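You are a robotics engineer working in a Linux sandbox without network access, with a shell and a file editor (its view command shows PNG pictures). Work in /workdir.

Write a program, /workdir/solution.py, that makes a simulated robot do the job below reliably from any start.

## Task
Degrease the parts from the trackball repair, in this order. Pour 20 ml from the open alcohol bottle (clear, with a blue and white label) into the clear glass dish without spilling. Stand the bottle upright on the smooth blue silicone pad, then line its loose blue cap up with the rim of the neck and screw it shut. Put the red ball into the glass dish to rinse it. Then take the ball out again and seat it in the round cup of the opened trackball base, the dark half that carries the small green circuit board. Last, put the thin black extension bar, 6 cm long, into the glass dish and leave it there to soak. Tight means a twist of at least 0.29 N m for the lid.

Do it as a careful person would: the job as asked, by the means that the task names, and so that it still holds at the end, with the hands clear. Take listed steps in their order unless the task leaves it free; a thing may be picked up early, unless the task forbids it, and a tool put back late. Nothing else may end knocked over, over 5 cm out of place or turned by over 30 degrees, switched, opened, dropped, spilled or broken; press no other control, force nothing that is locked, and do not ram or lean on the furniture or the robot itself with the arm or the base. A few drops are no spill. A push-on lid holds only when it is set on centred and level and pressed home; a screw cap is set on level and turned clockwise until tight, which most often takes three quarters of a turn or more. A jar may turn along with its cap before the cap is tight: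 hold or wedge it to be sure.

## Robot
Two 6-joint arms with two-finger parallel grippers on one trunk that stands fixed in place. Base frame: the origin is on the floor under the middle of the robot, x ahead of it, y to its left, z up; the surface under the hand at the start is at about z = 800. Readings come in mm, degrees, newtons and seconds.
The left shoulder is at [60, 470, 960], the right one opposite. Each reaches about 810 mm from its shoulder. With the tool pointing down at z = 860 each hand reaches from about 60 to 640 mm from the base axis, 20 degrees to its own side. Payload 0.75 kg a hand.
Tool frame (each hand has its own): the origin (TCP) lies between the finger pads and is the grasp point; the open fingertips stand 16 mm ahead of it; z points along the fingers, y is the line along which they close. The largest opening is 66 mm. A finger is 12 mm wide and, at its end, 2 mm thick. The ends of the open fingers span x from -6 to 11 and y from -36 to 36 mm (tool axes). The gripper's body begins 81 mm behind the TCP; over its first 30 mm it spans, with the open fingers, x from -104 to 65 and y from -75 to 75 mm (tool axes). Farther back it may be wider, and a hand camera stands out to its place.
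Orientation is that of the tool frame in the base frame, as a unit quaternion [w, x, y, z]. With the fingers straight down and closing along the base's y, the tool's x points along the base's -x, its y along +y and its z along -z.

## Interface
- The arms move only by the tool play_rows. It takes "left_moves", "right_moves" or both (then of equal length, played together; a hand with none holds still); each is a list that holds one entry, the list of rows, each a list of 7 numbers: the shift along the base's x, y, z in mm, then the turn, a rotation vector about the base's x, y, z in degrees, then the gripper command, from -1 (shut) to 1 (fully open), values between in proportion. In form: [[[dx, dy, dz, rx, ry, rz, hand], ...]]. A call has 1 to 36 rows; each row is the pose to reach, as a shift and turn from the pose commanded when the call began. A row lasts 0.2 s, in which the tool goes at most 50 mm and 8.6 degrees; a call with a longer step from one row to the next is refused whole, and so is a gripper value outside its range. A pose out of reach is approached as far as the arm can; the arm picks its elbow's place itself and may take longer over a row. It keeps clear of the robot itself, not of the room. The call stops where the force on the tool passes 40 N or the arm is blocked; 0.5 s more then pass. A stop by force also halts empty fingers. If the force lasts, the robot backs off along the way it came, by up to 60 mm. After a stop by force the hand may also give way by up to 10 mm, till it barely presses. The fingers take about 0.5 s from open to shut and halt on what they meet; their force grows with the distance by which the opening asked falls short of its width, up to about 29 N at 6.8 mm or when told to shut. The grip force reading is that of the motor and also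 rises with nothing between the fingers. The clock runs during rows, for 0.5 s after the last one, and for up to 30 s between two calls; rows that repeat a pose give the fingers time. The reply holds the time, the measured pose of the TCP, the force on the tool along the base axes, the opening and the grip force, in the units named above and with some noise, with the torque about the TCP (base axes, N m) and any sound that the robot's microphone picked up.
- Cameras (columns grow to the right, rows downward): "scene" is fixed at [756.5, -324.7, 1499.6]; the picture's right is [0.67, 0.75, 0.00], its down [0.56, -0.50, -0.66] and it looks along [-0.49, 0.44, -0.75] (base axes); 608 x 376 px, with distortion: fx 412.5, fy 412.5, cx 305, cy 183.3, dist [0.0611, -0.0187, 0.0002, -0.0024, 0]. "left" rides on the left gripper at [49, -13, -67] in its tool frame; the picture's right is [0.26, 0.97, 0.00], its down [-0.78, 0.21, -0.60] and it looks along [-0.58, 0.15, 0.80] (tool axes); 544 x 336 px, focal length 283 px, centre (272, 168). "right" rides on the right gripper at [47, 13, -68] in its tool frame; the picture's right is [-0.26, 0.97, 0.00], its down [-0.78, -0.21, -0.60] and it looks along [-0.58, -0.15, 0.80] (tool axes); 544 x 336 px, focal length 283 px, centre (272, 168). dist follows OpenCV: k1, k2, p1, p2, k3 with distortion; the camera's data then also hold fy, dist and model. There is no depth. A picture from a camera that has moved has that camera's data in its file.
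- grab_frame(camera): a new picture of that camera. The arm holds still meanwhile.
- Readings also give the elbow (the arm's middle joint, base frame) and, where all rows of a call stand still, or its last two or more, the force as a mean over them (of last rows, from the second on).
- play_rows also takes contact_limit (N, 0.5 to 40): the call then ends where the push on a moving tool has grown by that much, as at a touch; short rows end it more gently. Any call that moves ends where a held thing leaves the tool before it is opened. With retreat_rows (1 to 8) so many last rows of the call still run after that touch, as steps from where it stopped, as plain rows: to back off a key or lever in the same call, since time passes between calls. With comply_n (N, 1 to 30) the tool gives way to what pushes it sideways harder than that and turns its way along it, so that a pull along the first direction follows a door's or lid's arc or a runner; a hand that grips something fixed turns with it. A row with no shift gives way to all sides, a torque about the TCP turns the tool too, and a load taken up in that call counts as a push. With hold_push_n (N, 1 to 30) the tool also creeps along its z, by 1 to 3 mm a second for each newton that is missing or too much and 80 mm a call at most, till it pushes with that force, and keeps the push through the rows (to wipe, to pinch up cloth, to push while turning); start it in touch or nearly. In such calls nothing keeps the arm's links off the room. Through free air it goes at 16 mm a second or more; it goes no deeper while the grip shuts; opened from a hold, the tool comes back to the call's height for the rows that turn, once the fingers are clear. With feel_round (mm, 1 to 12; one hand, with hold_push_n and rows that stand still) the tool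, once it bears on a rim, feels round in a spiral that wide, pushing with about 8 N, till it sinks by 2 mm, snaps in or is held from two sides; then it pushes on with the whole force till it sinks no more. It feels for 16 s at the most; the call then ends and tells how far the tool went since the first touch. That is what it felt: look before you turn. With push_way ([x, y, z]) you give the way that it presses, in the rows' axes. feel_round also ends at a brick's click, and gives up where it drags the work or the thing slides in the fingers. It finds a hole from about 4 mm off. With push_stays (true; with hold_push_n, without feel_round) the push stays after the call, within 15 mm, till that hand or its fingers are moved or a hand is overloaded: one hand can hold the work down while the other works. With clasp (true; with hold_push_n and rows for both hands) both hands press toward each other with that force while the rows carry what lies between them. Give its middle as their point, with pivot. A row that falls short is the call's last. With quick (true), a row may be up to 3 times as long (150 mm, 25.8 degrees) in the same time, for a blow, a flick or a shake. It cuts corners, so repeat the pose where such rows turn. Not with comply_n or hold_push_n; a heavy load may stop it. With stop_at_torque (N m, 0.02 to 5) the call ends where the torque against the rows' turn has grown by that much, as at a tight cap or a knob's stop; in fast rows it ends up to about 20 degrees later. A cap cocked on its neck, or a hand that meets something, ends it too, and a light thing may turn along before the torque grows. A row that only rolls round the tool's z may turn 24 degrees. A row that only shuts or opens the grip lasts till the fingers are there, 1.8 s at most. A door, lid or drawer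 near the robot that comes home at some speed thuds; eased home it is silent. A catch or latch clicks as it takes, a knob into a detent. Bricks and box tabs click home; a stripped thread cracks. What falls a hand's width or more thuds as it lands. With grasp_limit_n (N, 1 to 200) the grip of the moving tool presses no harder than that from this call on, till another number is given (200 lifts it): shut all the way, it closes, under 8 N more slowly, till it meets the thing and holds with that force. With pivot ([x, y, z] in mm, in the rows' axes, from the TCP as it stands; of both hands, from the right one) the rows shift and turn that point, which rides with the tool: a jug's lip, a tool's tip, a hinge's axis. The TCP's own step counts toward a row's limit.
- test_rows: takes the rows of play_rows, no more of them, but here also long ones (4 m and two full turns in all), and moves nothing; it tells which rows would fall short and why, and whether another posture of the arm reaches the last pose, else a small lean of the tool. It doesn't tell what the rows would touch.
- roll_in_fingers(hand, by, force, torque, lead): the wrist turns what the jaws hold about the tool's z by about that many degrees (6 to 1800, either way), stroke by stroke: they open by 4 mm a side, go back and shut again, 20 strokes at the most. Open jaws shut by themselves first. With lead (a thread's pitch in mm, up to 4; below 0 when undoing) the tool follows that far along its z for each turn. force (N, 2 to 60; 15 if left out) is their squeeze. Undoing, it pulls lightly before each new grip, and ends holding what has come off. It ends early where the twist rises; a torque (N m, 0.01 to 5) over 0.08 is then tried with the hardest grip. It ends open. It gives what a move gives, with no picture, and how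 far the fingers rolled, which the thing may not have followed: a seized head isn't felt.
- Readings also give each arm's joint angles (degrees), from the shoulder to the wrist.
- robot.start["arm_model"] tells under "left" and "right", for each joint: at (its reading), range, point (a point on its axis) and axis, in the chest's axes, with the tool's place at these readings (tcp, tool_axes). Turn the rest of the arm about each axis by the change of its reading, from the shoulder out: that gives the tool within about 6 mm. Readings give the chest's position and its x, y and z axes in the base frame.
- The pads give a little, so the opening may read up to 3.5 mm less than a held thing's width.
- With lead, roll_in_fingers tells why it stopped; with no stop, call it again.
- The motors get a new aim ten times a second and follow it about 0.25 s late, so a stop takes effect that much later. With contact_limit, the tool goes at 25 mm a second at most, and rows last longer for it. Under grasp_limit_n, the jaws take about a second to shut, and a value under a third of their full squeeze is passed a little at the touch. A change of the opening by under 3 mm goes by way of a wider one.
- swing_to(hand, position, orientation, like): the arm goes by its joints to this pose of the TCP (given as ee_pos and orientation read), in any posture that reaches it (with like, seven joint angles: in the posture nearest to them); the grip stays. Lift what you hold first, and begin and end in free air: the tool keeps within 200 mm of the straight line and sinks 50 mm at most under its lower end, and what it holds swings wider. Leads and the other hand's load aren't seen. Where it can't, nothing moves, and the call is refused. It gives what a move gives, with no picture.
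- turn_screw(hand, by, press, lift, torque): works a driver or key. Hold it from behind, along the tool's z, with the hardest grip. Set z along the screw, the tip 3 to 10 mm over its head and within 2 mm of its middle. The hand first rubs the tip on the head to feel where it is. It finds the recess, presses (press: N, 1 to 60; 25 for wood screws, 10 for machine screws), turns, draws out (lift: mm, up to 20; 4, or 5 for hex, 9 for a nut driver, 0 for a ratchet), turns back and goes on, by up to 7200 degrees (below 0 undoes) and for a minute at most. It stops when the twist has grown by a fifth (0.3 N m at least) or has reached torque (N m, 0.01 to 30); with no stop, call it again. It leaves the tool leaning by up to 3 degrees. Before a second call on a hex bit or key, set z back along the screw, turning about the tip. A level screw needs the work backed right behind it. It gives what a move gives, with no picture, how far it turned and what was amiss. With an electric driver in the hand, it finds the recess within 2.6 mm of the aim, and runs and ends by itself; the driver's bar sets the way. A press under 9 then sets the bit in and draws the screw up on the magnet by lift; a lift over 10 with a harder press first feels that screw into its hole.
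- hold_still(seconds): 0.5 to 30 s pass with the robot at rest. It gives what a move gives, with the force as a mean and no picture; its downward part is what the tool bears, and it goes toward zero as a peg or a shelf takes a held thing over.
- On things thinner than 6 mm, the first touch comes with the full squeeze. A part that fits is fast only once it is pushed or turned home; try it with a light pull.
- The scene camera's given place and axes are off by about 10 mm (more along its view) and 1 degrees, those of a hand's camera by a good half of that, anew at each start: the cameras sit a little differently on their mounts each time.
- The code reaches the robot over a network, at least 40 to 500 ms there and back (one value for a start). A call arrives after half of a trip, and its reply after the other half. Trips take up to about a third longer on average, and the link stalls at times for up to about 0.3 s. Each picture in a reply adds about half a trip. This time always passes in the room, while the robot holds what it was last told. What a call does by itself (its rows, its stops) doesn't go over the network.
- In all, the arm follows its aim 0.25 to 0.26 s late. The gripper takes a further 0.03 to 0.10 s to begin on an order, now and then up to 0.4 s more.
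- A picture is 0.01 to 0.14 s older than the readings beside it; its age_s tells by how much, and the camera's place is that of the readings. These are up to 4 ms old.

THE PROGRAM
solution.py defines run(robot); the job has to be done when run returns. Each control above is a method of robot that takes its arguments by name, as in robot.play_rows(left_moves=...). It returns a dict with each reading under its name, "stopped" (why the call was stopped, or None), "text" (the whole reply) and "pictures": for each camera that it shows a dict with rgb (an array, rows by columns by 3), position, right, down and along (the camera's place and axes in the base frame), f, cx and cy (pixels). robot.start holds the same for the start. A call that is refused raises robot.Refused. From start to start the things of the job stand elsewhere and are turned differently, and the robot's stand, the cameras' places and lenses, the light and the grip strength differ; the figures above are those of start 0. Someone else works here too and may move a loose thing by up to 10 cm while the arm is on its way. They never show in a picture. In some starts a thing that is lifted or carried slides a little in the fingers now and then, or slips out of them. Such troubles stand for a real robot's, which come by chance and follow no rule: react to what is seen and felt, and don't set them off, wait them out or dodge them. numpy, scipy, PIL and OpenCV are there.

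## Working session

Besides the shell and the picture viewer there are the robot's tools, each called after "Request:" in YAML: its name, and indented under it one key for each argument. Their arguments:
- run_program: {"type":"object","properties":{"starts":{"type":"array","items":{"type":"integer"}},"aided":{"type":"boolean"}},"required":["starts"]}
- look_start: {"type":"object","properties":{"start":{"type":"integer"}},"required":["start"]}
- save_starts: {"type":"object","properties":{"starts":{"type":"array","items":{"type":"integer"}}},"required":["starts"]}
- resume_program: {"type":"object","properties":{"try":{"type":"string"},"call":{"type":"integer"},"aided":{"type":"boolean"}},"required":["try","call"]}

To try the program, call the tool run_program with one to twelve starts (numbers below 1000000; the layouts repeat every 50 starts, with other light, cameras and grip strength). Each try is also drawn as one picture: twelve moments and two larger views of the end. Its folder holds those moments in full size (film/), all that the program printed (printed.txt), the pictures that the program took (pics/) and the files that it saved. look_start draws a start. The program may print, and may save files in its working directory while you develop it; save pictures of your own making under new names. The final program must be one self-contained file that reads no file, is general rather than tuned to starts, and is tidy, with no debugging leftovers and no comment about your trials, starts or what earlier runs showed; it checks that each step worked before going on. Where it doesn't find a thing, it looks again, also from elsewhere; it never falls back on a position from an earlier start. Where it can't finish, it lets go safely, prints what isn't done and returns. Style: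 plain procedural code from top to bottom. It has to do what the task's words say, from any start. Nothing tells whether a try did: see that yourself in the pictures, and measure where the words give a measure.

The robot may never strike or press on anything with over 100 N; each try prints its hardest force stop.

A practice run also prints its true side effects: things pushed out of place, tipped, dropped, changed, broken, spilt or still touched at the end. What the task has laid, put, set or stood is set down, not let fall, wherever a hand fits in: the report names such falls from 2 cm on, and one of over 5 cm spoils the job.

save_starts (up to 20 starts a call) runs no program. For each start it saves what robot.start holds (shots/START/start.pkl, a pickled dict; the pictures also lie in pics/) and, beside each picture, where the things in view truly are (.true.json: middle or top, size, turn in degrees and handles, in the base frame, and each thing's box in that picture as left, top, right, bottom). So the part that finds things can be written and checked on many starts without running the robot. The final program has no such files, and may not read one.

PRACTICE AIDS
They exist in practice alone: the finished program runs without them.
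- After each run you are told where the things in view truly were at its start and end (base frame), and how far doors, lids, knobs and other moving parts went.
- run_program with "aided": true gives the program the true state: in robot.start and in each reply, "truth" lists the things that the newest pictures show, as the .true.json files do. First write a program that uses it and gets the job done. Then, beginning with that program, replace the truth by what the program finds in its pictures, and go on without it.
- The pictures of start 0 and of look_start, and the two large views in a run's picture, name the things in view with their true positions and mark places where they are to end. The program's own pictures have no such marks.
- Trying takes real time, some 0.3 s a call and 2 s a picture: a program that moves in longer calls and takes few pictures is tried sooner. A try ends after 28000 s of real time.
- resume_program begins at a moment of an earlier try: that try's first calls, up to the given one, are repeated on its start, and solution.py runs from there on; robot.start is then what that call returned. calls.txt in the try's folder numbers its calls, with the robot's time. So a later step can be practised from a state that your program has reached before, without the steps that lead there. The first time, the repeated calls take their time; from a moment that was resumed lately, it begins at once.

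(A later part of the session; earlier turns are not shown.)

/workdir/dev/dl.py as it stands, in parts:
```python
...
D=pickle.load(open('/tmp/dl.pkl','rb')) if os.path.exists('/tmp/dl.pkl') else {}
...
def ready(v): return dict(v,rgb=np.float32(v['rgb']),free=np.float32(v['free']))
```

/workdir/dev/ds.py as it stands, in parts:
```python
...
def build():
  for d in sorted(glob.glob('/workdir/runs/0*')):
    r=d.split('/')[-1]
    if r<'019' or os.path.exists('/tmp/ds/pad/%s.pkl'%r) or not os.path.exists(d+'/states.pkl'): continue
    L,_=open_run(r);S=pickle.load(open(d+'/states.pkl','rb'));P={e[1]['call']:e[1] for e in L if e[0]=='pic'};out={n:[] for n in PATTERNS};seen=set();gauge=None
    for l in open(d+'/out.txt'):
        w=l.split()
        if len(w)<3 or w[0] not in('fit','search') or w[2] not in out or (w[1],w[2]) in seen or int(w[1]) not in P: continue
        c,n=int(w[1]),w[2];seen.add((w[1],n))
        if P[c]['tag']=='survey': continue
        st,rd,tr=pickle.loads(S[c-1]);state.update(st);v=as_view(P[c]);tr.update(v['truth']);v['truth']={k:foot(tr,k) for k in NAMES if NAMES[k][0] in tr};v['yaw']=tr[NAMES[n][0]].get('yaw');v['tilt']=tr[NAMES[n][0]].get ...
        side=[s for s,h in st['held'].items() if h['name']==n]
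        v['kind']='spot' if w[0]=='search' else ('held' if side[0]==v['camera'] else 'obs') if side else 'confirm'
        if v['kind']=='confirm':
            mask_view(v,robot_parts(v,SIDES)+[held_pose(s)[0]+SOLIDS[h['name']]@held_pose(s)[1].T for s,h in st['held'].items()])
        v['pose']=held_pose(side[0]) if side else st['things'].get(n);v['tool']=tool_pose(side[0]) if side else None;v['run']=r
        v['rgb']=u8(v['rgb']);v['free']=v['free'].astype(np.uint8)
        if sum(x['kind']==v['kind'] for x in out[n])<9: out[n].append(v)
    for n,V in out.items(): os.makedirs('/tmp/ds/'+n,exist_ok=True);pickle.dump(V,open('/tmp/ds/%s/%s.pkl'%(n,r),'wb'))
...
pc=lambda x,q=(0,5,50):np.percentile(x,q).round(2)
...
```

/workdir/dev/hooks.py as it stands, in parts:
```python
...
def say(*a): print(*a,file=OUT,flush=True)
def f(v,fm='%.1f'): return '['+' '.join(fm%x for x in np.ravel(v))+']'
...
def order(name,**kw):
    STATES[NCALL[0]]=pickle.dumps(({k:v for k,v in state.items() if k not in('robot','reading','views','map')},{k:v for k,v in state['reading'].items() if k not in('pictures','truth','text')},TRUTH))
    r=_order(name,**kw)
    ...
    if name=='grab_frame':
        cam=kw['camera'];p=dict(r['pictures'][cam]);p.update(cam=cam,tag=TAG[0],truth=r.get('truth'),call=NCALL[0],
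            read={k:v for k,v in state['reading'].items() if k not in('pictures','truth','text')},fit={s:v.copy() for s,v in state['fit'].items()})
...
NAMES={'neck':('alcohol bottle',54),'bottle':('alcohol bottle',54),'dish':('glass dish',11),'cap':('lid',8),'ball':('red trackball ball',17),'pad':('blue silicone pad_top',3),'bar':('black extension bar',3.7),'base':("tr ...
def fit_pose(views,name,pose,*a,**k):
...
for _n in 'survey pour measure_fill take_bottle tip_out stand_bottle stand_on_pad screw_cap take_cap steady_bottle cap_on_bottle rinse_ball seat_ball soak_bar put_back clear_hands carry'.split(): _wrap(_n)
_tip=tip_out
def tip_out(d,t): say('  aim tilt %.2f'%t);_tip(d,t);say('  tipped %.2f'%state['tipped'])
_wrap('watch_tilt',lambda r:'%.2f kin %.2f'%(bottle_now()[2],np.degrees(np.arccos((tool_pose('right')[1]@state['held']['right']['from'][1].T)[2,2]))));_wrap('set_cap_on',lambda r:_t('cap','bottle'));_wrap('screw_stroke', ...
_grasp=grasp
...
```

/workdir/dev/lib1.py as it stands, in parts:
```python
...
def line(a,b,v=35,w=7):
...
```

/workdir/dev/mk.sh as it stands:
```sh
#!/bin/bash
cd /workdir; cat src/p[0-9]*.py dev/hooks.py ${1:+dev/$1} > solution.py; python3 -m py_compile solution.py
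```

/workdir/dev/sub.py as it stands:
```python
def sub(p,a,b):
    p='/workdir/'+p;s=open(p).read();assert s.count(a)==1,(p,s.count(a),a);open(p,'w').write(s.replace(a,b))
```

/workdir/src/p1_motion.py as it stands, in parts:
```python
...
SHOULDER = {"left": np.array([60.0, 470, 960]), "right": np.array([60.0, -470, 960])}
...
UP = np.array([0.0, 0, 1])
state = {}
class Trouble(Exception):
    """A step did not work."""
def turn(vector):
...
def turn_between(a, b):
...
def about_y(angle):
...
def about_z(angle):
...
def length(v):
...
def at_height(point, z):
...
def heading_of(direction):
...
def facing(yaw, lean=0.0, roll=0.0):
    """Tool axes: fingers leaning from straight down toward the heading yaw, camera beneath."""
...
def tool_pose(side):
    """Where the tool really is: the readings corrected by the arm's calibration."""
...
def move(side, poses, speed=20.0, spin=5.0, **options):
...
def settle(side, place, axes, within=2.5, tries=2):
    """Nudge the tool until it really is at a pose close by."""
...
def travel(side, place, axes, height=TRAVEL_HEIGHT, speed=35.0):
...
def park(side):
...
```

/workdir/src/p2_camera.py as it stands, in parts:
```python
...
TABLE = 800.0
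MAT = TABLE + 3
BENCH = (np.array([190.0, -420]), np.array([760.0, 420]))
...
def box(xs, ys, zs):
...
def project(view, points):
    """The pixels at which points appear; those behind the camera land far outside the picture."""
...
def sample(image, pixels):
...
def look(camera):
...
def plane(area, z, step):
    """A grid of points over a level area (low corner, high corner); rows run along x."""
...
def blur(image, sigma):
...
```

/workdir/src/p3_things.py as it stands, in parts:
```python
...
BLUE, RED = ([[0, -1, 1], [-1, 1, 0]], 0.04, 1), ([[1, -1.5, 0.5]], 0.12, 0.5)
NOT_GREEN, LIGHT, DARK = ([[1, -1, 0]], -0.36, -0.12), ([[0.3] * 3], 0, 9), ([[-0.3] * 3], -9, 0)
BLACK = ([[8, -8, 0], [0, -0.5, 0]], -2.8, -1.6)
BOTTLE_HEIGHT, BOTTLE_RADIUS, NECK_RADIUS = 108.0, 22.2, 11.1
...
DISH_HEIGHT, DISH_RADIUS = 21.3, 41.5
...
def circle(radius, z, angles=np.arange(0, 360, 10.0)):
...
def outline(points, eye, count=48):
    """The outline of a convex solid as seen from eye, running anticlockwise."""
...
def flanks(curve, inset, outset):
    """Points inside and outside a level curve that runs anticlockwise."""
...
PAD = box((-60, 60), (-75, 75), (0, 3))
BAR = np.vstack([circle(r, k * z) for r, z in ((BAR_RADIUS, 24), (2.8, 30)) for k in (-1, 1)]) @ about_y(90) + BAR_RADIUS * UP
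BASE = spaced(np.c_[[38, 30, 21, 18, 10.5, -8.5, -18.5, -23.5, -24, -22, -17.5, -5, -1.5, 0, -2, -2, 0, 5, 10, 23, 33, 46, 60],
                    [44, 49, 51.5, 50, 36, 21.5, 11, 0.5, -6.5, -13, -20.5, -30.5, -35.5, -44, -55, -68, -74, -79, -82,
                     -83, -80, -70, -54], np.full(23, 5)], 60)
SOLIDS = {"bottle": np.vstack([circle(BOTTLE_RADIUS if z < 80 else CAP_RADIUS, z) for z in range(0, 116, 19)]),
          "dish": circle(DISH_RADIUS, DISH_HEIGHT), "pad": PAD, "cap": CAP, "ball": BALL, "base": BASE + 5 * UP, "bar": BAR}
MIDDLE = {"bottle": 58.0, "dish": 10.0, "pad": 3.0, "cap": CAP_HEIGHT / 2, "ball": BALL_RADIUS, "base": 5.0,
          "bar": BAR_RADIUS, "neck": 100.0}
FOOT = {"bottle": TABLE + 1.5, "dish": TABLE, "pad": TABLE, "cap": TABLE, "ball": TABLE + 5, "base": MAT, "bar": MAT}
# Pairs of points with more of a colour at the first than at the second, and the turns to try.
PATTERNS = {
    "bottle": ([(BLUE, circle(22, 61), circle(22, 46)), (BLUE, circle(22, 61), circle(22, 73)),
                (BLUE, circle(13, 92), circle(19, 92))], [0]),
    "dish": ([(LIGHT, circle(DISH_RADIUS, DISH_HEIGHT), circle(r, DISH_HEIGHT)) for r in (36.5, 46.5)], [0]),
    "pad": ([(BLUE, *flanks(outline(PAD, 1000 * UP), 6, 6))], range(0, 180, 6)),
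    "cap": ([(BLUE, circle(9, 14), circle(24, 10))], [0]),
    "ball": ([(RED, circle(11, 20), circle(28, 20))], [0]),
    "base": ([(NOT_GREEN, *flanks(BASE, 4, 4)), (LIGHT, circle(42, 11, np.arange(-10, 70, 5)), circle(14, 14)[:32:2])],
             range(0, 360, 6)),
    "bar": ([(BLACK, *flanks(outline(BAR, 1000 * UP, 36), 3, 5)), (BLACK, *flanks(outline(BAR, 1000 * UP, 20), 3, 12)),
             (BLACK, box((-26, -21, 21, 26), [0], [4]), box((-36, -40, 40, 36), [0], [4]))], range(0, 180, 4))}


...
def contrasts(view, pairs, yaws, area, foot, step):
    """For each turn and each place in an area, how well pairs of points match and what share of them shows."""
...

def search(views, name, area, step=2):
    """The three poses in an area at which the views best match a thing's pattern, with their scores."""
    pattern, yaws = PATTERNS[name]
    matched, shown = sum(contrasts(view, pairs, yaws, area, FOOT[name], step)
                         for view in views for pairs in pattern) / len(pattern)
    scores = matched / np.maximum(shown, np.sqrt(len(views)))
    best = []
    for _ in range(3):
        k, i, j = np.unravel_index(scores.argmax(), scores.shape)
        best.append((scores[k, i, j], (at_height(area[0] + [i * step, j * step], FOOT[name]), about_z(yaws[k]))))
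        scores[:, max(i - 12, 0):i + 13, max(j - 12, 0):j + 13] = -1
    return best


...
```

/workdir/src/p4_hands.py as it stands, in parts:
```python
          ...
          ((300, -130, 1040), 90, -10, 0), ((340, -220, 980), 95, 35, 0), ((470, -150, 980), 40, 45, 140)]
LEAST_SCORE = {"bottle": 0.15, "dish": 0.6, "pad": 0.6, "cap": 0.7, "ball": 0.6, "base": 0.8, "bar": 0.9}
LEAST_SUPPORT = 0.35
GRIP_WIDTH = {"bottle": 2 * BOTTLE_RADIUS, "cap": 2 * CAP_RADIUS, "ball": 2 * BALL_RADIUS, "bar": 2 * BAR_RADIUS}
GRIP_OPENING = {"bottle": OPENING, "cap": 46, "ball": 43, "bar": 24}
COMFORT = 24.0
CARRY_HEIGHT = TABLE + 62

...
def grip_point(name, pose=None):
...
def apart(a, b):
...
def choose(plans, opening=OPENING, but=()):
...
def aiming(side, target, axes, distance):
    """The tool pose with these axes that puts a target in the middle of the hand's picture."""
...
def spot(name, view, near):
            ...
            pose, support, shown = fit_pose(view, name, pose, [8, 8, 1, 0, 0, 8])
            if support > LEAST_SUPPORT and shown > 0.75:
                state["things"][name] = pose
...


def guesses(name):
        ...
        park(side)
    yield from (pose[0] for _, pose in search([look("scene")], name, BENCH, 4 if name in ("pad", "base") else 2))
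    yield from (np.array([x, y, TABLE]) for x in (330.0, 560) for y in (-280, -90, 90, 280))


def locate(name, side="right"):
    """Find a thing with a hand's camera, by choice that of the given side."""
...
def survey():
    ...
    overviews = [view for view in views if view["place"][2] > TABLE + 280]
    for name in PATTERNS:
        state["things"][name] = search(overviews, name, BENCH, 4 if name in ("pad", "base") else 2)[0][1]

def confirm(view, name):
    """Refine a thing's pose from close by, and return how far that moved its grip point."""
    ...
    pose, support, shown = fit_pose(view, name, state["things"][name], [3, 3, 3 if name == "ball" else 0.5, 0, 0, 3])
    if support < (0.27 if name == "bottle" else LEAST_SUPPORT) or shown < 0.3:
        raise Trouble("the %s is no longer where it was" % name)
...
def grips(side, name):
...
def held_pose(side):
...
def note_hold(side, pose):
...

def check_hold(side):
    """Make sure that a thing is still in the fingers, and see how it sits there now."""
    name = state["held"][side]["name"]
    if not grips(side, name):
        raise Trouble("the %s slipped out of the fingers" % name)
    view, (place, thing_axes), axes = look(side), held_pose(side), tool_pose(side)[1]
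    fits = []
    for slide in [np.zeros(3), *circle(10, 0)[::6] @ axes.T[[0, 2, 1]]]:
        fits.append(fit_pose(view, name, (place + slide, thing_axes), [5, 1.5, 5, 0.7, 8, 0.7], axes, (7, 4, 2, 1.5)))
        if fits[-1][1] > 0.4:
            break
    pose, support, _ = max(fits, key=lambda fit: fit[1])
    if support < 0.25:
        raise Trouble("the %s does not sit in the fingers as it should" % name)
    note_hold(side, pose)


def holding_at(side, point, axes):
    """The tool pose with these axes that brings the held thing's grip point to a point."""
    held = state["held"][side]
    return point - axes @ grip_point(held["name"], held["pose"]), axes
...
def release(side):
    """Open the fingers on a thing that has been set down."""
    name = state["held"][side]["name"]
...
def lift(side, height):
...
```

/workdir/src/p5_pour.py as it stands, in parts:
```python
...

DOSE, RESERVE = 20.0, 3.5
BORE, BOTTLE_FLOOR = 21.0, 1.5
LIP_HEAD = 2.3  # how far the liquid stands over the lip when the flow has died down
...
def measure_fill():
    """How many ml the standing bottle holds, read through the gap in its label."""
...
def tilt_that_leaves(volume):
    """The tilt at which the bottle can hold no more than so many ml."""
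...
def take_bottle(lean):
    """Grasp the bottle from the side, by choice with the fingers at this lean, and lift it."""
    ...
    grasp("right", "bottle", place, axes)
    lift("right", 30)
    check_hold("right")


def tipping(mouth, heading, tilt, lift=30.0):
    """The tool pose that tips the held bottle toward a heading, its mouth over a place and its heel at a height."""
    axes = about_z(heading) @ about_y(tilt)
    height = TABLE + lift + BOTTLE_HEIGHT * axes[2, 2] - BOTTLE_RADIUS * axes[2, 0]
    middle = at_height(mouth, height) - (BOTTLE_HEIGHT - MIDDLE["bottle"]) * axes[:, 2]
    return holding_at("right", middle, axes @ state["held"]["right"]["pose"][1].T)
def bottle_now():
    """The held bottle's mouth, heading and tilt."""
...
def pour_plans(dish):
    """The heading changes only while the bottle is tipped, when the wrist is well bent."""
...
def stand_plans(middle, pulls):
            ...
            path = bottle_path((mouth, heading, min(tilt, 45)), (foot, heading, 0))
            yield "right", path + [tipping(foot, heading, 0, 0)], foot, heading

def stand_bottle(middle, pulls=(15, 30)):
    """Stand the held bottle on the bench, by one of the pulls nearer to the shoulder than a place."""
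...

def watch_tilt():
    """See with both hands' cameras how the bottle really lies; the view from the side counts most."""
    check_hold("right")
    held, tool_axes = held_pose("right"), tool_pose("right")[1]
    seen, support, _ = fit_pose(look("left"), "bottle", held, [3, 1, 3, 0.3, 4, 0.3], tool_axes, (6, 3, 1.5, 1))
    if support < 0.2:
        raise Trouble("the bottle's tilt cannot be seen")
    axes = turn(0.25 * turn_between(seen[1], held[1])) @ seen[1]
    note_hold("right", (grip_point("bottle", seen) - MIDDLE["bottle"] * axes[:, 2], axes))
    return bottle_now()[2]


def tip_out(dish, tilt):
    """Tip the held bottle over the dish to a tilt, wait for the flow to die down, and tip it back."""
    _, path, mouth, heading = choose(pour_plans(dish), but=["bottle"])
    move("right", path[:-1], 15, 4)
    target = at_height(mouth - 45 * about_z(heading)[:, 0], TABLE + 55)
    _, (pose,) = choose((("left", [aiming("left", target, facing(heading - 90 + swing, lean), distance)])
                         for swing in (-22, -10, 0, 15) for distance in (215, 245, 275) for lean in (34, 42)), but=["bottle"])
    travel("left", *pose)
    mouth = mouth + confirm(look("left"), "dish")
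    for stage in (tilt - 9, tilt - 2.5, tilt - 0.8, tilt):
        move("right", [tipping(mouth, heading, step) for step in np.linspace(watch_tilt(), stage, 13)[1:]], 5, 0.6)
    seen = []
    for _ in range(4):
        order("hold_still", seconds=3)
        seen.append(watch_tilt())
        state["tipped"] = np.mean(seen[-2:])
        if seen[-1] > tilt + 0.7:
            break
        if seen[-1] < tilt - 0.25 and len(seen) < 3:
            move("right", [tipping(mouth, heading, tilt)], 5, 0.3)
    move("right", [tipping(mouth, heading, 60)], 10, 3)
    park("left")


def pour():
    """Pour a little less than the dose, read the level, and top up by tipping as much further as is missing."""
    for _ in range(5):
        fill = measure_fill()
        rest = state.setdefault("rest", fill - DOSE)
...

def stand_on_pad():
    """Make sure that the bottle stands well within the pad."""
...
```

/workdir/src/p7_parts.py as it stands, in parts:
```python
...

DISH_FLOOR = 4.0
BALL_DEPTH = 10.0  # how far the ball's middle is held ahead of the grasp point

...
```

```bash
cd /workdir/dev && cat > /tmp/ed.py <<'EOF'
import sys;sys.path.insert(0,'/workdir/dev')
from sub import sub
P='src/p3_things.py'
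sub(P,'''# Pairs of points with more of a colour at the first than at the second, and the turns to try.
PATTERNS = {
    "bottle": ([(BLUE, circle(22, 61), circle(22, 46)), (BLUE, circle(22, 61), circle(22, 73)),
                (BLUE, circle(13, 92), circle(19, 92))], [0]),
    "dish": ([(LIGHT, circle(DISH_RADIUS, DISH_HEIGHT), circle(r, DISH_HEIGHT)) for r in (36.5, 46.5)], [0]),
    "pad": ([(BLUE, *flanks(outline(PAD, 1000 * UP), 6, 6))], range(0, 180, 6)),
    "cap": ([(BLUE, circle(9, 14), circle(24, 10))], [0]),
    "ball": ([(RED, circle(11, 20), circle(28, 20))], [0]),
    "base": ([(NOT_GREEN, *flanks(BASE, 4, 4)), (LIGHT, circle(42, 11, np.arange(-10, 70, 5)), circle(14, 14)[:32:2])],
             range(0, 360, 6)),
    "bar": ([(BLACK, *flanks(outline(BAR, 1000 * UP, 36), 3, 5)), (BLACK, *flanks(outline(BAR, 1000 * UP, 20), 3, 12)),
             (BLACK, box((-26, -21, 21, 26), [0], [4]), box((-36, -40, 40, 36), [0], [4]))], range(0, 180, 4))}
''','''YAWS = {"pad": range(0, 180, 6), "base": range(0, 360, 6), "bar": range(0, 180, 5)}
# Pairs of points with more of a colour at the first than at the second.
PATTERNS = {
    "bottle": [(BLUE, circle(22, 61), circle(22, 46)), (BLUE, circle(22, 61), circle(22, 73)),
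               (BLUE, circle(13, 92), circle(19, 92))],
    "dish": [(LIGHT, circle(DISH_RADIUS, DISH_HEIGHT), circle(r, DISH_HEIGHT)) for r in (36.5, 46.5)],
    "pad": [(BLUE, *flanks(outline(PAD, 1000 * UP), 6, 6))],
    "cap": [(BLUE, circle(9, 14), circle(24, 10))],
    "ball": [(RED, circle(11, 20), circle(28, 20))],
    "base": [(NOT_GREEN, *flanks(BASE, 4, 4)), (LIGHT, circle(42, 11, np.arange(-10, 70, 5)), circle(14, 14)[:32:2])]}
''')
sub(P,'''def search(views, name, area, step=2):
    """The three poses in an area at which the views best match a thing's pattern, with their scores."""
    pattern, yaws = PATTERNS[name]
    matched, shown = sum(contrasts(view, pairs, yaws, area, FOOT[name], step)
                         for view in views for pairs in pattern) / len(pattern)
    scores = matched / np.maximum(shown, np.sqrt(len(views)))
    best = []
    for _ in range(3):
        k, i, j = np.unravel_index(scores.argmax(), scores.shape)
        best.append((scores[k, i, j], (at_height(area[0] + [i * step, j * step], FOOT[name]), about_z(yaws[k]))))
        scores[:, max(i - 12, 0):i + 13, max(j - 12, 0):j + 13] = -1
    return best
''','''def bar_likeness(view, yaws, area):
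    """Like contrasts, mm by mm: how well the picture, with its glints taken out, correlates with a dark bar."""
    def mean(image, kernel):
        return cv2.filter2D(image * free, -1, kernel / window.sum())[50:-50, 50:-50]

    pixels = project(view, plane((area[0] - 50, area[1] + 50), MAT + 3, 1.0))
    free = np.float32(sample(view["free"], pixels) > 0.99)
    glint = cv2.getStructuringElement(cv2.MORPH_ELLIPSE, (5, 5))
    dark = cv2.morphologyEx(sample(view["rgb"], pixels), cv2.MORPH_OPEN, glint)[..., 1] / -70
    totals = []
    for yaw in yaws:
        x, y, _ = np.moveaxis(abs(plane(([-45, -45], [46, 46]), 0, 1) @ about_z(yaw)), -1, 0)
        window = np.float32((x < 38) & (y < 11))
        shape = blur((x < 29) & (y < 3.9), 1) * window
        shown = mean(free, window) + 1e-3
        level = mean(dark, window) / shown
        spread = np.sqrt(np.maximum(mean(dark**2, window) / shown - level**2, 0.002)) * shape[window > 0].std()
        totals.append([(shown > 0.8) * (mean(dark, shape) - level * mean(free, shape)) / spread, shown])
    return np.float32(totals).swapaxes(0, 1)


def search(views, name, area):
    """The three poses in an area at which the views best match a thing's looks, with their scores."""
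    yaws = YAWS.get(name, [0])
    if name == "bar":
        step = 1
        matched, shown = sum(bar_likeness(view, yaws, area) for view in views)
    else:
        step = 4 if name in YAWS and area is BENCH else 2
        matched, shown = sum(contrasts(view, pairs, yaws, area, FOOT[name], step)
                             for view in views for pairs in PATTERNS[name]) / len(PATTERNS[name])
    scores = matched / np.maximum(shown, np.sqrt(len(views)))
    best, wide = [], max(12, 24 // step)
    for _ in range(3):
        k, i, j = np.unravel_index(scores.argmax(), scores.shape)
        best.append((scores[k, i, j], (at_height(area[0] + [i * step, j * step], FOOT[name]), about_z(yaws[k]))))
        scores[:, max(i - wide, 0):i + wide + 1, max(j - wide, 0):j + wide + 1] = -1
    return best
''')
P='src/p4_hands.py'
sub(P,'''"base": 0.8, "bar": 0.9}
LEAST_SUPPORT = 0.35
''','''"base": 0.8, "bar": 0.74}
LEAST_SUPPORT = {"bottle": 0.22, "dish": 0.35, "pad": 0.25, "cap": 0.22, "ball": 0.3, "base": 0.35, "bar": 0.25}
''')
sub(P,'support > LEAST_SUPPORT and','support > LEAST_SUPPORT[name] and')
sub(P,'search([look("scene")], name, BENCH, 4 if name in ("pad", "base") else 2))','search([look("scene")], name, BENCH))')
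sub(P,'''    for name in PATTERNS:
        state["things"][name] = search(overviews, name, BENCH, 4 if name in ("pad", "base") else 2)[0][1]''','''    for name in SOLIDS:
        state["things"][name] = search(overviews, name, BENCH)[0][1]''')
sub(P,'support < (0.27 if name == "bottle" else LEAST_SUPPORT) or shown < 0.3:','support < LEAST_SUPPORT[name] or shown < 0.15:')
EOF
python3 /tmp/ed.py; cat off.py; sed -i 's/for n in PATTERNS/for n in SOLIDS/' ds.py
```

```text
"""offline access to the program's own functions"""
import pickle,glob,time,sys,json
from common import grid,label,draw,runlog,pics,load
for _f in sorted(glob.glob('/workdir/src/p[0-9]*.py')): exec(compile(open(_f).read(),_f,'exec'))
np.set_printoptions(linewidth=200,suppress=True,precision=2)
class FakeRobot:
    class Refused(Exception): pass
    def __init__(s,start): s.start=start
def open_run(name):
    L=runlog(name);begin(FakeRobot(L[0][1]))
    first=[make_view(c,p) for c,p in L[0][1]['pictures'].items()]
    return L,first
def as_view(p,fit=None):
    state['reading']=p['read']
    if fit is not None: state['fit']=dict(state['fit'],**fit)
    v=make_view(p['cam'],p);v['tag']=p.get('tag');v['call']=p.get('call');v['truth']={t['name']+('_top' if 'top' in t else ''):t for t in p.get('truth') or []};return v
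def u8(a): return np.clip(a,0,255).astype(np.uint8)
```

```bash
cd /workdir/dev && cat > t.py <<'EOF'
from dl import *
import off
H=np.arange(1,15,0.1)
def wall(v,dish):
    arc=heading_of(dish-v['place'])+np.arange(-50,51,2.0)
    px=project(v,dish+np.array([circle(39.5,h,arc) for h in H]))
    return np.log(sample(v['rgb'],px).mean(2)+10),sample(v['free'],px).min(0)>.99
ims=[]
for r,pours in D.items():
    for p in pours:
        V=[ready(v) for v in p['views']]
        (dish,_),sup,_=fit_pose(V[0],'dish',V[0]['dish'],[3,3,3,0,0,0],reaches=(4,2,1.5))
        o=[]
        for v in V:
            g,fr=wall(v,dish);d=gaussian_filter1d(g,4,axis=0,order=1);ok=(H>4.5)&(H<11.5)
            h=H[ok][d[ok][:,fr].argmin(0)];o.append('%4.1f/%.1f'%((np.median(h)-3.8)/.205,np.mean(abs(h-np.median(h))<.5)))
        print(r[:3]+'/'+r[9:],'%.1f->%s'%(p['before'],'%.1f'%p['after'] if p['after'] else None),'dz %.1f'%(dish[2]-800),*o[:1],*o[2:])
EOF
python3 t.py
```

```text
019/3 0.0->None dz -0.2  3.4/1.0  3.4/0.8  8.0/0.2 22.0/0.8 22.9/0.8 21.7/0.8 22.0/0.8
019/5 0.0->23.0 dz -1.6  3.4/1.0  3.4/0.6  7.8/0.3 20.5/0.9 21.5/0.9 23.9/0.8 23.7/0.8
019/8 0.0->22.4 dz 0.2  3.4/1.0  3.4/0.9  7.3/0.8 22.4/0.9 22.4/0.8 20.2/0.5 21.5/0.8
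019/9 0.0->20.2 dz 0.6  3.4/0.9  3.4/0.9  6.3/0.3 16.6/0.8 18.0/0.8 19.3/0.8 18.0/0.8
020/10 0.0->24.7 dz -0.6  3.4/0.9  3.4/0.8  7.1/0.2 20.5/1.0 22.9/0.7 25.6/0.9 23.4/0.7
020/11 0.0->22.7 dz -0.6  3.4/0.9  3.4/0.8  5.4/0.8 20.0/0.9 22.9/0.9 22.0/0.8 22.0/0.9
020/12 0.0->23.8 dz 0.3  3.4/0.6  3.4/0.7  5.6/0.7 19.5/1.0 21.0/0.9 23.7/0.8 22.9/0.8
020/18 0.0->21.1 dz 0.5  3.4/0.6  3.4/0.6 10.2/0.5 21.5/0.8
020/19 0.0->None dz -0.1  3.4/0.9  3.4/0.8  8.8/0.3 20.0/0.8 23.4/0.8 24.4/0.8 22.4/0.7
020/3 0.0->21.1 dz -0.3  3.4/1.0  3.4/0.8 16.8/0.5 21.0/0.9 24.9/0.8 22.4/0.7 22.0/0.7
021/0 0.0->13.6 dz 0.5  3.4/1.0  3.4/0.9  3.4/0.9 14.6/0.7 14.6/0.8 14.6/0.7 15.1/0.8
021/0 13.6->25.2 dz 0.3 17.1/0.9 15.1/0.9 14.4/0.6 23.9/0.7 25.4/0.6 25.9/0.6 25.4/0.8
021/1 0.0->14.7 dz -0.7  3.4/1.0 24.4/0.1  3.4/0.8  8.8/1.0 11.2/0.9 10.2/0.8  9.8/0.7
021/1 14.7->24.4 dz -0.7 15.1/0.9 14.4/0.7 14.1/0.8 21.5/0.9 22.4/0.9 24.4/0.7 24.6/0.8
021/13 0.0->20.8 dz -0.2  3.4/0.7  3.4/0.5  3.4/0.7  7.3/0.4 15.6/0.6 19.0/0.9 21.5/0.9
021/14 0.0->13.0 dz 0.0  3.4/1.0  3.4/1.0  3.4/0.8  7.3/0.5  8.8/0.6 10.2/0.7  9.8/0.9
021/14 13.0->20.5 dz -0.3 15.1/0.9 15.1/0.9 21.5/0.8 21.0/0.9 21.0/0.7 22.4/0.8 21.0/0.5
021/15 0.0->15.8 dz 0.3  3.4/0.9  3.4/0.9  3.4/0.7 11.7/0.4 12.2/0.7 14.1/0.9 14.4/0.8
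021/15 15.8->16.3 dz 0.2 17.1/0.6 17.1/0.5 17.6/0.6 16.1/0.4 17.1/0.5 12.2/0.4 17.6/0.6
021/15 16.3->20.8 dz 0.0 17.1/0.5 16.1/0.5 16.6/0.8 20.0/0.8 22.0/1.0 23.4/1.0 23.9/1.0
021/16 0.0->19.1 dz 0.1  3.4/1.0  3.4/0.9  6.8/0.7 14.1/0.4 17.6/0.8 20.0/0.9 19.5/0.8
021/17 0.0->14.4 dz -0.6  3.4/1.0  3.4/0.9  3.4/0.9  9.5/0.7 12.0/0.5 14.4/0.8 13.7/0.9
021/17 14.4->19.7 dz -0.6 14.6/0.8 14.4/0.9 15.1/0.7 17.6/0.7 20.0/0.8 20.0/0.9 19.5/0.9
021/19 0.0->15.8 dz -0.3  3.4/0.8  3.4/0.9  3.4/0.6 11.7/0.7 14.6/0.9 14.6/0.8 14.9/0.8
021/19 15.8->21.6 dz -0.4 17.6/0.8 18.5/0.8 17.1/0.9 20.5/0.7 22.4/0.9 23.4/0.9 23.4/0.7
021/2 0.0->16.6 dz 0.7  3.4/1.0  3.4/0.9  3.4/0.9 12.7/0.6 18.0/0.8 16.6/0.7 17.1/0.7
021/2 16.6->17.5 dz 0.6 17.6/0.8 16.6/0.8 15.6/0.5 16.6/0.7 18.0/0.6 16.1/0.4 16.8/0.6
021/2 17.5->20.5 dz 0.4 17.6/0.8 17.6/0.7 15.6/0.2 22.0/0.8 21.0/0.8 21.5/0.8 21.5/0.7
021/4 0.3->11.6 dz 1.1  3.4/0.9  3.4/0.7  3.4/0.9  8.8/0.3  5.4/0.6  3.9/0.6  3.9/0.7
021/4 11.6->20.8 dz 0.9 13.2/0.9 11.2/0.9 11.7/0.4 21.0/0.7 18.8/0.8 18.0/0.7 19.3/0.7
021/6 0.0->12.7 dz 0.1  3.4/1.0  3.4/0.9  3.4/0.9  6.8/0.4  5.1/0.6 11.2/0.4 11.2/0.4
021/6 12.7->22.7 dz 0.1 13.2/0.9 12.4/0.9 13.4/0.8 17.6/0.8 23.4/0.9
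021/7 0.0->18.0 dz 0.1  3.4/1.0  3.4/0.8  3.4/1.0 15.6/0.8 16.6/1.0 16.1/0.9 15.6/1.0
021/7 18.0->17.5 dz -0.2 17.6/0.8 18.0/0.9 19.5/0.9 18.0/0.5 18.3/0.8 18.0/0.8 16.6/0.3
021/7 17.5->17.7 dz 0.0 17.1/0.6 18.3/1.0 16.1/0.8 17.1/0.8 18.0/0.8 15.6/0.4 16.8/0.9
021/7 17.7->23.3 dz -0.1 18.0/0.8 18.0/0.6 18.8/0.6 22.0/1.0 22.9/1.0 23.9/0.9 24.4/0.7
```

```bash
cd /workdir/dev && cat > /tmp/ed.py <<'EOF'
import sys,re;sys.path.insert(0,'/workdir/dev')
from sub import sub
P='src/p4_hands.py'
s=open('/workdir/'+P).read()
a=s.index('def check_hold');b=s.index('def holding_at')
s=s[:a]+'''def check_hold(side):
    """Make sure that a thing is still in the fingers, and see how it sits there now. Returns how far it has slid."""
    name = state["held"][side]["name"]
    if not grips(side, name):
        raise Trouble("the %s slipped out of the fingers" % name)
    view, (place, thing_axes), axes = look(side), held_pose(side), tool_pose(side)[1]
    slides = [np.zeros(3), *circle(10, 0)[::6] @ axes.T[[0, 2, 1]]]
    if name in LONG_AXIS:
        slides += list(np.outer([-27, -18, 18], thing_axes[:, LONG_AXIS[name]]))
    fits = [fit_pose(view, name, (place + slide, thing_axes), [5, 1.5, 5, 0.7, 8, 0.7], axes, (7, 4, 2, 1.5))
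            for slide in slides]
    before = grip_point(name, (place, thing_axes))
    pose, support, _ = max(fits, key=lambda fit: fit[1] - 0.003 * length(grip_point(name, fit[0]) - before))
    if support < LEAST_SUPPORT[name]:
        raise Trouble("the %s does not sit in the fingers as it should" % name)
    note_hold(side, pose)
    return length(grip_point(name, pose) - before)


'''+s[b:]
open('/workdir/'+P,'w').write(s)
sub(P,'COMFORT = 24.0\n','LONG_AXIS = {"bottle": 2, "bar": 0}\nCOMFORT = 24.0\n')
sub(P,'''    name = state["held"][side]["name"]
    pose = held_pose(side)
    state["things"]''','''    move(side, [tool_pose(side)], free=False)
    name, pose = state["held"][side]["name"], held_pose(side)
    state["things"]''')
sub(P,'"""Open the fingers on a thing that has been set down."""','"""Stop pressing on a thing that has been set down, and open the fingers."""')

P='src/p5_pour.py'
sub(P,'DOSE, RESERVE = 20.0, 3.5\n','DOSE, SHORTFALL = 20.0, 2.2\nDISH_FLOOR, DISH_BORE = 3.8, 39.5\n')
sub('src/p7_parts.py','DISH_FLOOR = 4.0\n','')
sub(P,'''    lift("right", 30)
    check_hold("right")
''','''    lift("right", 30)
    settle("right", place + 30 * UP, axes, 6)
    if check_hold("right") > 8:
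        raise Trouble("the bottle slid in the fingers")
''')
sub(P,'''def tipping(mouth, heading, tilt, lift=30.0):
    """The tool pose that tips the held bottle toward a heading, its mouth over a place and its heel at a height."""
    axes = about_z(heading) @ about_y(tilt)
    height = TABLE + lift + BOTTLE_HEIGHT * axes[2, 2] - BOTTLE_RADIUS * axes[2, 0]
''','''def tipping(mouth, heading, tilt, lifted=True):
    """The tool pose that tips the held bottle toward a heading, its mouth over a place, high enough to clear the dish."""
    axes = about_z(heading) @ about_y(tilt)
    height = TABLE + lifted * (28.5 + 13 * axes[2, 2]) + BOTTLE_HEIGHT * axes[2, 2] - BOTTLE_RADIUS * axes[2, 0]
''')
sub(P,'tipping(foot, heading, 0, 0)]','tipping(foot, heading, 0, lifted=False)]')
s=open('/workdir/'+P).read()
a=s.index('def watch_tilt');b=s.index('def stand_on_pad')
s=s[:a]+'''def watch_tilt():
    """See with both hands' cameras how the bottle really lies; the view from the side counts most."""
    check_hold("right")
    held, tool_axes = held_pose("right"), tool_pose("right")[1]
    seen, _, _ = fit_pose(look("left"), "bottle", held, [3, 1, 3, 0.3, 4, 0.3], tool_axes, (6, 3, 1.5, 1))
    if length(turn_between(seen[1], held[1])) > 4:
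        raise Trouble("the cameras disagree on the bottle's tilt")
    axes = turn(0.25 * turn_between(seen[1], held[1])) @ seen[1]
    note_hold("right", (grip_point("bottle", seen) - MIDDLE["bottle"] * axes[:, 2], axes))
    return bottle_now()[2]


def dish_fill(dish):
    """How many ml the left camera sees in the dish, by the dark line on its far wall; 0 if there is no such line."""
    view, heights = look("left"), np.arange(4.5, 11.5, 0.1)
    arc = heading_of(dish - view["place"]) + np.arange(-50, 51, 2.0)
    wall = sample(view["rgb"], project(view, dish + np.array([circle(DISH_BORE, height, arc) for height in heights])))
    levels = heights[gaussian_filter1d(np.log(wall.mean(2) + 10), 4, axis=0, order=1).argmin(0)]
    level = np.median(levels)
    return np.pi * DISH_BORE**2 * (level - DISH_FLOOR) / 1000 * (np.mean(abs(levels - level) < 0.6) > 0.45)


def fills_to(dish, volume, seconds):
    """Watch the dish for a while. True as soon as it holds so many ml."""
    end = state["reading"]["time_s"] + seconds
    while dish_fill(dish) < volume:
        if state["reading"]["time_s"] > end:
            return False
        order("hold_still", seconds=0.5)
    return True


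def tip_out(dish, poured, rest):
    """Tip the held bottle over the dish, near the tilt that leaves the rest in it, until the dish shows the dose."""
    _, path, mouth, heading = choose(pour_plans(dish), but=["bottle"])
    move("right", path[:-1], 15, 4)
    target = at_height(mouth - 45 * about_z(heading)[:, 0], TABLE + 55)
    _, (pose,) = choose((("left", [aiming("left", target, facing(heading - 90 + swing, lean), distance)])
                         for swing in (-22, -10, 0, 15) for distance in (215, 245, 275) for lean in (34, 42)), but=["bottle"])
    travel("left", *pose)
    view = look("left")
    mouth = mouth + confirm(view, "dish")
    (dish, _), _, _ = fit_pose(view, "dish", state["things"]["dish"], [3, 3, 3, 0, 0, 0], reaches=(4, 2, 1.5))
    mark = DOSE - 0.5
    if poured > DOSE / 2:
        mark += np.clip(max(dish_fill(dish) for _ in range(3)) - poured, -2, 2) - 1
    tilt = tilt_that_leaves(rest - 1.5)
    for beyond, seconds in ((-9, 0), (-3, 0), (-1.2, 3), (-0.5, 4), (0, 8), (0.7, 7), (1.4, 7), (2.1, 7)):
        move("right", [tipping(mouth, heading, step) for step in np.linspace(watch_tilt(), tilt + beyond, 7)[1:]], 5, 0.6)
        if fills_to(dish, mark - 1.5 * (beyond > 0), seconds):
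            break
    move("right", [tipping(mouth, heading, 60)], 10, 3)
    park("left")


def pour():
    """Pour until the level in the bottle has sunk by the dose."""
    for _ in range(4):
        fill = measure_fill()
        poured = state.setdefault("fill", fill) - fill
        if poured > DOSE - SHORTFALL:
            print("Poured %.1f ml." % poured)
            return
        pad, dish = locate("pad"), locate("dish")
        take_bottle(np.clip(apart(dish, SHOULDER["right"]) / 5 - 40, 57, 72))
        tip_out(dish, poured, state["fill"] - DOSE)
        stand_bottle(at_height(pad, MAT))
    raise Trouble("too little comes out of the bottle")


'''+s[b:]
open('/workdir/'+P,'w').write(s)
sub('dev/hooks.py','''_tip=tip_out
def tip_out(d,t): say('  aim tilt %.2f'%t);_tip(d,t);say('  tipped %.2f'%state['tipped'])
''','''_df=dish_fill
def dish_fill(d):
    TAG[0]='dish_fill';r=_df(d);say('  level',NCALL[0],state['reading']['time_s'],'%.1f at %.2f'%(r,bottle_now()[2]));return r
''')
sub('dev/hooks.py',"        cam=kw['camera'];p=","        if NCALL[0]<12: say('keys',list(r))\n        cam=kw['camera'];p=")
EOF
python3 /tmp/ed.py; python3 - <<'EOF'
import sys;sys.path.insert(0,'/workdir/dev')
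from off import *
print([(v,round(tilt_that_leaves(78.5-v),2)) for v in (0,10,15,20,21.5,25)])
EOF
grep -h "watch_tilt\|aim tilt" /workdir/runs/021_start1/out.txt | head -40
```

```text
[(0, np.float64(77.74)), (10, np.float64(80.3)), (15, np.float64(81.55)), (20, np.float64(82.78)), (21.5, np.float64(83.15)), (25, np.float64(84.02))]
  aim tilt 81.91
> 75 196.2 watch_tilt
< watch_tilt 63.86 kin 63.91
> 78 202.6 watch_tilt
< watch_tilt 72.81 kin 72.91
> 81 206.5 watch_tilt
< watch_tilt 79.44 kin 79.48
> 84 210.2 watch_tilt
< watch_tilt 81.09 kin 81.14
> 88 217.6 watch_tilt
< watch_tilt 82.04 kin 82.05
> 91 221.7 watch_tilt
< watch_tilt 82.08 kin 82.05
> 94 225.9 watch_tilt
< watch_tilt 82.15 kin 82.05
> 97 230.0 watch_tilt
< watch_tilt 82.17 kin 82.05
  aim tilt 83.47
> 139 317.5 watch_tilt
< watch_tilt 63.64 kin 63.45
> 142 323.8 watch_tilt
< watch_tilt 73.80 kin 74.13
> 145 327.8 watch_tilt
< watch_tilt 81.23 kin 81.57
> 148 331.5 watch_tilt
< watch_tilt 82.56 kin 83.00
> 152 338.9 watch_tilt
< watch_tilt 83.34 kin 83.59
> 155 342.9 watch_tilt
< watch_tilt 83.21 kin 83.46
> 159 348.3 watch_tilt
< watch_tilt 83.75 kin 84.12
> 162 352.4 watch_tilt
< watch_tilt 83.85 kin 84.23
```

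```bash
cd /workdir/dev && cat > /tmp/ed.py <<'EOF'
import sys,re;sys.path.insert(0,'/workdir/dev')
from sub import sub
P='src/p5_pour.py'
sub(P,'''def tip_out(dish, poured, rest):
    """Tip the held bottle over the dish, near the tilt that leaves the rest in it, until the dish shows the dose."""''',
'''def tip_out(dish, poured, leeway):
    """Tip the held bottle until the dish shows the dose, but at most some leeway past the tilt that should give it."""''')
sub(P,'''    tilt = tilt_that_leaves(rest - 1.5)
    for beyond, seconds in ((-9, 0), (-3, 0), (-1.2, 3), (-0.5, 4), (0, 8), (0.7, 7), (1.4, 7), (2.1, 7)):
        move("right", [tipping(mouth, heading, step) for step in np.linspace(watch_tilt(), tilt + beyond, 7)[1:]], 5, 0.6)
        if fills_to(dish, mark - 1.5 * (beyond > 0), seconds):
            break
''','''    tilt = tilt_that_leaves(state["fill"] - DOSE)
    watch_tilt()
    for stage in (tilt - 9, tilt - 3.5):
        move("right", [tipping(mouth, heading, step) for step in np.linspace(bottle_now()[2], stage, 7)[1:]], 5, 0.6)
        watch_tilt()
    for stage in np.arange(tilt - 1.2, tilt + leeway, 0.45):
        move("right", [tipping(mouth, heading, stage)], 5, 0.6)
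        if fills_to(dish, mark, 3):
            break
''')
sub(P,'''    for _ in range(4):
        fill = measure_fill()''','''    for leeway in (1.2, 2.2, 3.2, 4.2):
        fill = measure_fill()''')
sub(P,'tip_out(dish, poured, state["fill"] - DOSE)','tip_out(dish, poured, leeway)')
EOF
python3 /tmp/ed.py
cat > t.py <<'EOF'
from ds import *
import off
# multi-start check_hold on the dataset
for n in ('bottle','cap','ball','bar'):
    o=[];t0=time.time()
    for v in views(n,['held']):
        (place,R),axes=v['pose'],v['tool'][1]
        slides=[np.zeros(3),*circle(10,0)[::6]@axes.T[[0,2,1]]]
        if n in LONG_AXIS: slides+=list(np.outer([-27,-18,18],R[:,LONG_AXIS[n]]))
        fits=[fit_pose(v,n,(place+s,R),[5,1.5,5,.7,8,.7],axes,(7,4,2,1.5)) for s in slides]
        b=grip_point(n,(place,R));q=max(fits,key=lambda f:f[1]-.003*length(grip_point(n,f[0])-b))
        d=length(grip_point(n,q[0])-grip_point(n,fits[0][0]));o.append([q[1],d])
        if d>2.5:
            c=v['truth'][n]+NAMES[n][1]*UP;e=lambda f:(f[0][0]+NAMES[n][1]*f[0][1][:,2]-c).round(0)
            print(n,v['run'],v['call'],'first %.2f'%fits[0][1],e(fits[0]),'best %.2f'%q[1],e(q))
    o=np.array(o);print(n,len(o),pc(o[:,0]),pc(o[:,1],(50,95,100)),'%.2fs'%((time.time()-t0)/len(o)),flush=True)
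EOF
python3 t.py
```

```text
bottle 020_start10 71 first 0.34 [ 7. -1. -2.] best 0.36 [ 7. -3. -1.]
bottle 021_start4 78 first 0.16 [-0.  1. 22.] best 0.57 [-0.  0. -2.]
bottle 021_start4 87 first 0.12 [-0.  4. 29.] best 0.49 [-1. -0. -0.]
bottle 021_start4 88 first 0.24 [-2. -7. 33.] best 0.43 [-0.  0.  1.]
bottle 021_start7 86 first 0.44 [-3. -0.  1.] best 0.48 [-1.  1. -4.]
bottle 197 [0.34 0.41 0.56] [ 0.02  1.02 32.62] 0.72s
cap 60 [0.94 0.96 1.  ] [0.11 1.38 2.48] 0.13s
ball 019_start5 296 first 0.93 [ 8.  0. -2.] best 0.97 [ 7.  4. -8.]
ball 019_start5 332 first 0.71 [7. 0. 2.] best 0.76 [10. -5.  0.]
ball 019_start8 302 first 0.88 [ 2.  1. -2.] best 0.95 [0. 2. 0.]
ball 019_start8 332 first 0.36 [ 5. -8.  2.] best 0.58 [ 2. -0. -2.]
ball 019_start8 338 first 0.35 [  3. -10.  -1.] best 0.84 [ 3. -6. -5.]
ball 019_start8 372 first 0.80 [-1.  2.  1.] best 0.90 [-6. -2.  3.]
ball 019_start9 229 first 0.88 [-8. -1. -2.] best 0.90 [-9. -1.  1.]
ball 020_start12 303 first 0.73 [-1. -1.  1.] best 0.78 [-6. -4.  2.]
ball 021_start13 316 first 0.68 [-3. -2.  1.] best 0.78 [-0. -8.  0.]
ball 021_start14 321 first 0.81 [ 4.  1. -3.] best 0.83 [ 1. -2.  2.]
ball 021_start14 355 first 0.60 [2. 2. 2.] best 0.64 [-3.  5.  4.]
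ball 021_start15 415 first 0.71 [ 2.  4. -1.] best 0.72 [-3.  6.  1.]
ball 021_start16 305 first 0.62 [ 2.  4. -1.] best 0.70 [ 5. -2. -2.]
ball 021_start17 413 first 0.89 [ 3. -0. -2.] best 0.94 [ 6.  1. -7.]
ball 021_start17 443 first 0.71 [ 2. -3.  0.] best 0.73 [-3. -6.  2.]
ball 021_start19 294 first 0.80 [ 2.  5. -2.] best 0.88 [ 5.  6. -7.]
ball 021_start19 323 first 0.77 [ 2.  5. -1.] best 0.85 [-1.  4.  4.]
ball 021_start19 380 first 0.80 [ 3.  5. -2.] best 0.85 [1. 5. 1.]
ball 021_start2 493 first 0.85 [ 4.  8. -1.] best 0.88 [1. 6. 5.]
ball 021_start2 540 first 0.88 [ 5.  8. -1.] best 0.90 [3. 7. 2.]
ball 021_start2 588 first 0.76 [ 4.  8. -1.] best 0.86 [1. 7. 5.]
ball 021_start2 636 first 0.80 [ 5.  8. -0.] best 0.85 [2. 7. 6.]
ball 021_start4 465 first 0.89 [ 0.  1. -1.] best 0.97 [-3.  0.  4.]
ball 021_start4 496 first 0.66 [-2.  3.  1.] best 0.79 [-7. -1.  2.]
ball 45 [0.58 0.67 0.85] [3.32 7.06 9.21] 0.14s
bar 019_start5 384 first 0.55 [12.  1. -1.] best 0.62 [16.  1. -3.]
bar 019_start5 388 first 0.45 [ 5.  5. -5.] best 0.57 [5. 1. 5.]
bar 019_start8 399 first 0.70 [5. 3. 0.] best 0.79 [11.  3.  2.]
bar 019_start8 402 first 0.61 [ 1.  3. -2.] best 0.65 [4. 4. 4.]
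bar 019_start9 297 first 0.61 [-9. -3.  0.] best 0.65 [-7.  4. -6.]
bar 020_start10 304 first 0.61 [10.  0.  2.] best 0.67 [15.  2.  1.]
bar 020_start10 308 first 0.50 [ 8. -1.  3.] best 0.79 [ 6.  2. 11.]
bar 020_start11 316 first 0.48 [7. 0. 1.] best 0.77 [10. -1.  3.]
bar 020_start11 320 first 0.62 [ 2.  2. -1.] best 0.71 [1. 3. 2.]
bar 020_start12 347 first 0.58 [-0. -1. -1.] best 0.77 [10. -1.  1.]
bar 020_start12 350 first 0.46 [-2.  0. -0.] best 0.67 [6. 3. 2.]
bar 020_start3 348 first 0.60 [9. 0. 1.] best 0.74 [ 7. -0.  5.]
bar 020_start3 351 first 0.56 [ 3.  1. -0.] best 0.78 [10.  3. -0.]
bar 021_start0 372 first 0.57 [10.  2.  1.] best 0.65 [16.  2. -1.]
bar 021_start0 376 first 0.52 [1. 2. 3.] best 0.72 [-1.  7.  0.]
bar 021_start1 367 first 0.62 [7. 2. 1.] best 0.94 [12.  2.  5.]
bar 021_start1 370 first 0.46 [4. 2. 2.] best 0.81 [12.  5.  5.]
bar 021_start13 366 first 0.52 [-1. -2.  1.] best 0.58 [ 9. -1.  5.]
bar 021_start13 369 first 0.57 [-3.  0.  3.] best 0.81 [2. 2. 4.]
bar 021_start14 386 first 0.43 [4. 2. 2.] best 0.68 [17.  3.  1.]
bar 021_start14 390 first 0.57 [2. 0. 1.] best 0.64 [3. 5. 0.]
bar 021_start15 447 first 0.60 [7. 4. 1.] best 0.76 [9. 5. 5.]
bar 021_start15 450 first 0.65 [6. 3. 3.] best 0.71 [10.  5.  6.]
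bar 021_start17 471 first 0.58 [ 6. -3. -3.] best 0.78 [11. -2.  5.]
bar 021_start17 474 first 0.52 [ 2. -1.  1.] best 0.79 [ 9. -4.  6.]
bar 021_start4 527 first 0.41 [3. 3. 2.] best 0.66 [9. 4. 4.]
bar 021_start4 530 first 0.43 [2. 2. 5.] best 0.74 [7. 1. 2.]
bar 021_start6 367 first 0.47 [11.  1.  0.] best 0.64 [11.  2.  9.]
bar 021_start6 371 first 0.72 [6. 4. 3.] best 0.86 [6. 4. 7.]
bar 36 [0.57 0.6  0.73] [ 6.   10.59 12.64] 0.20s
```

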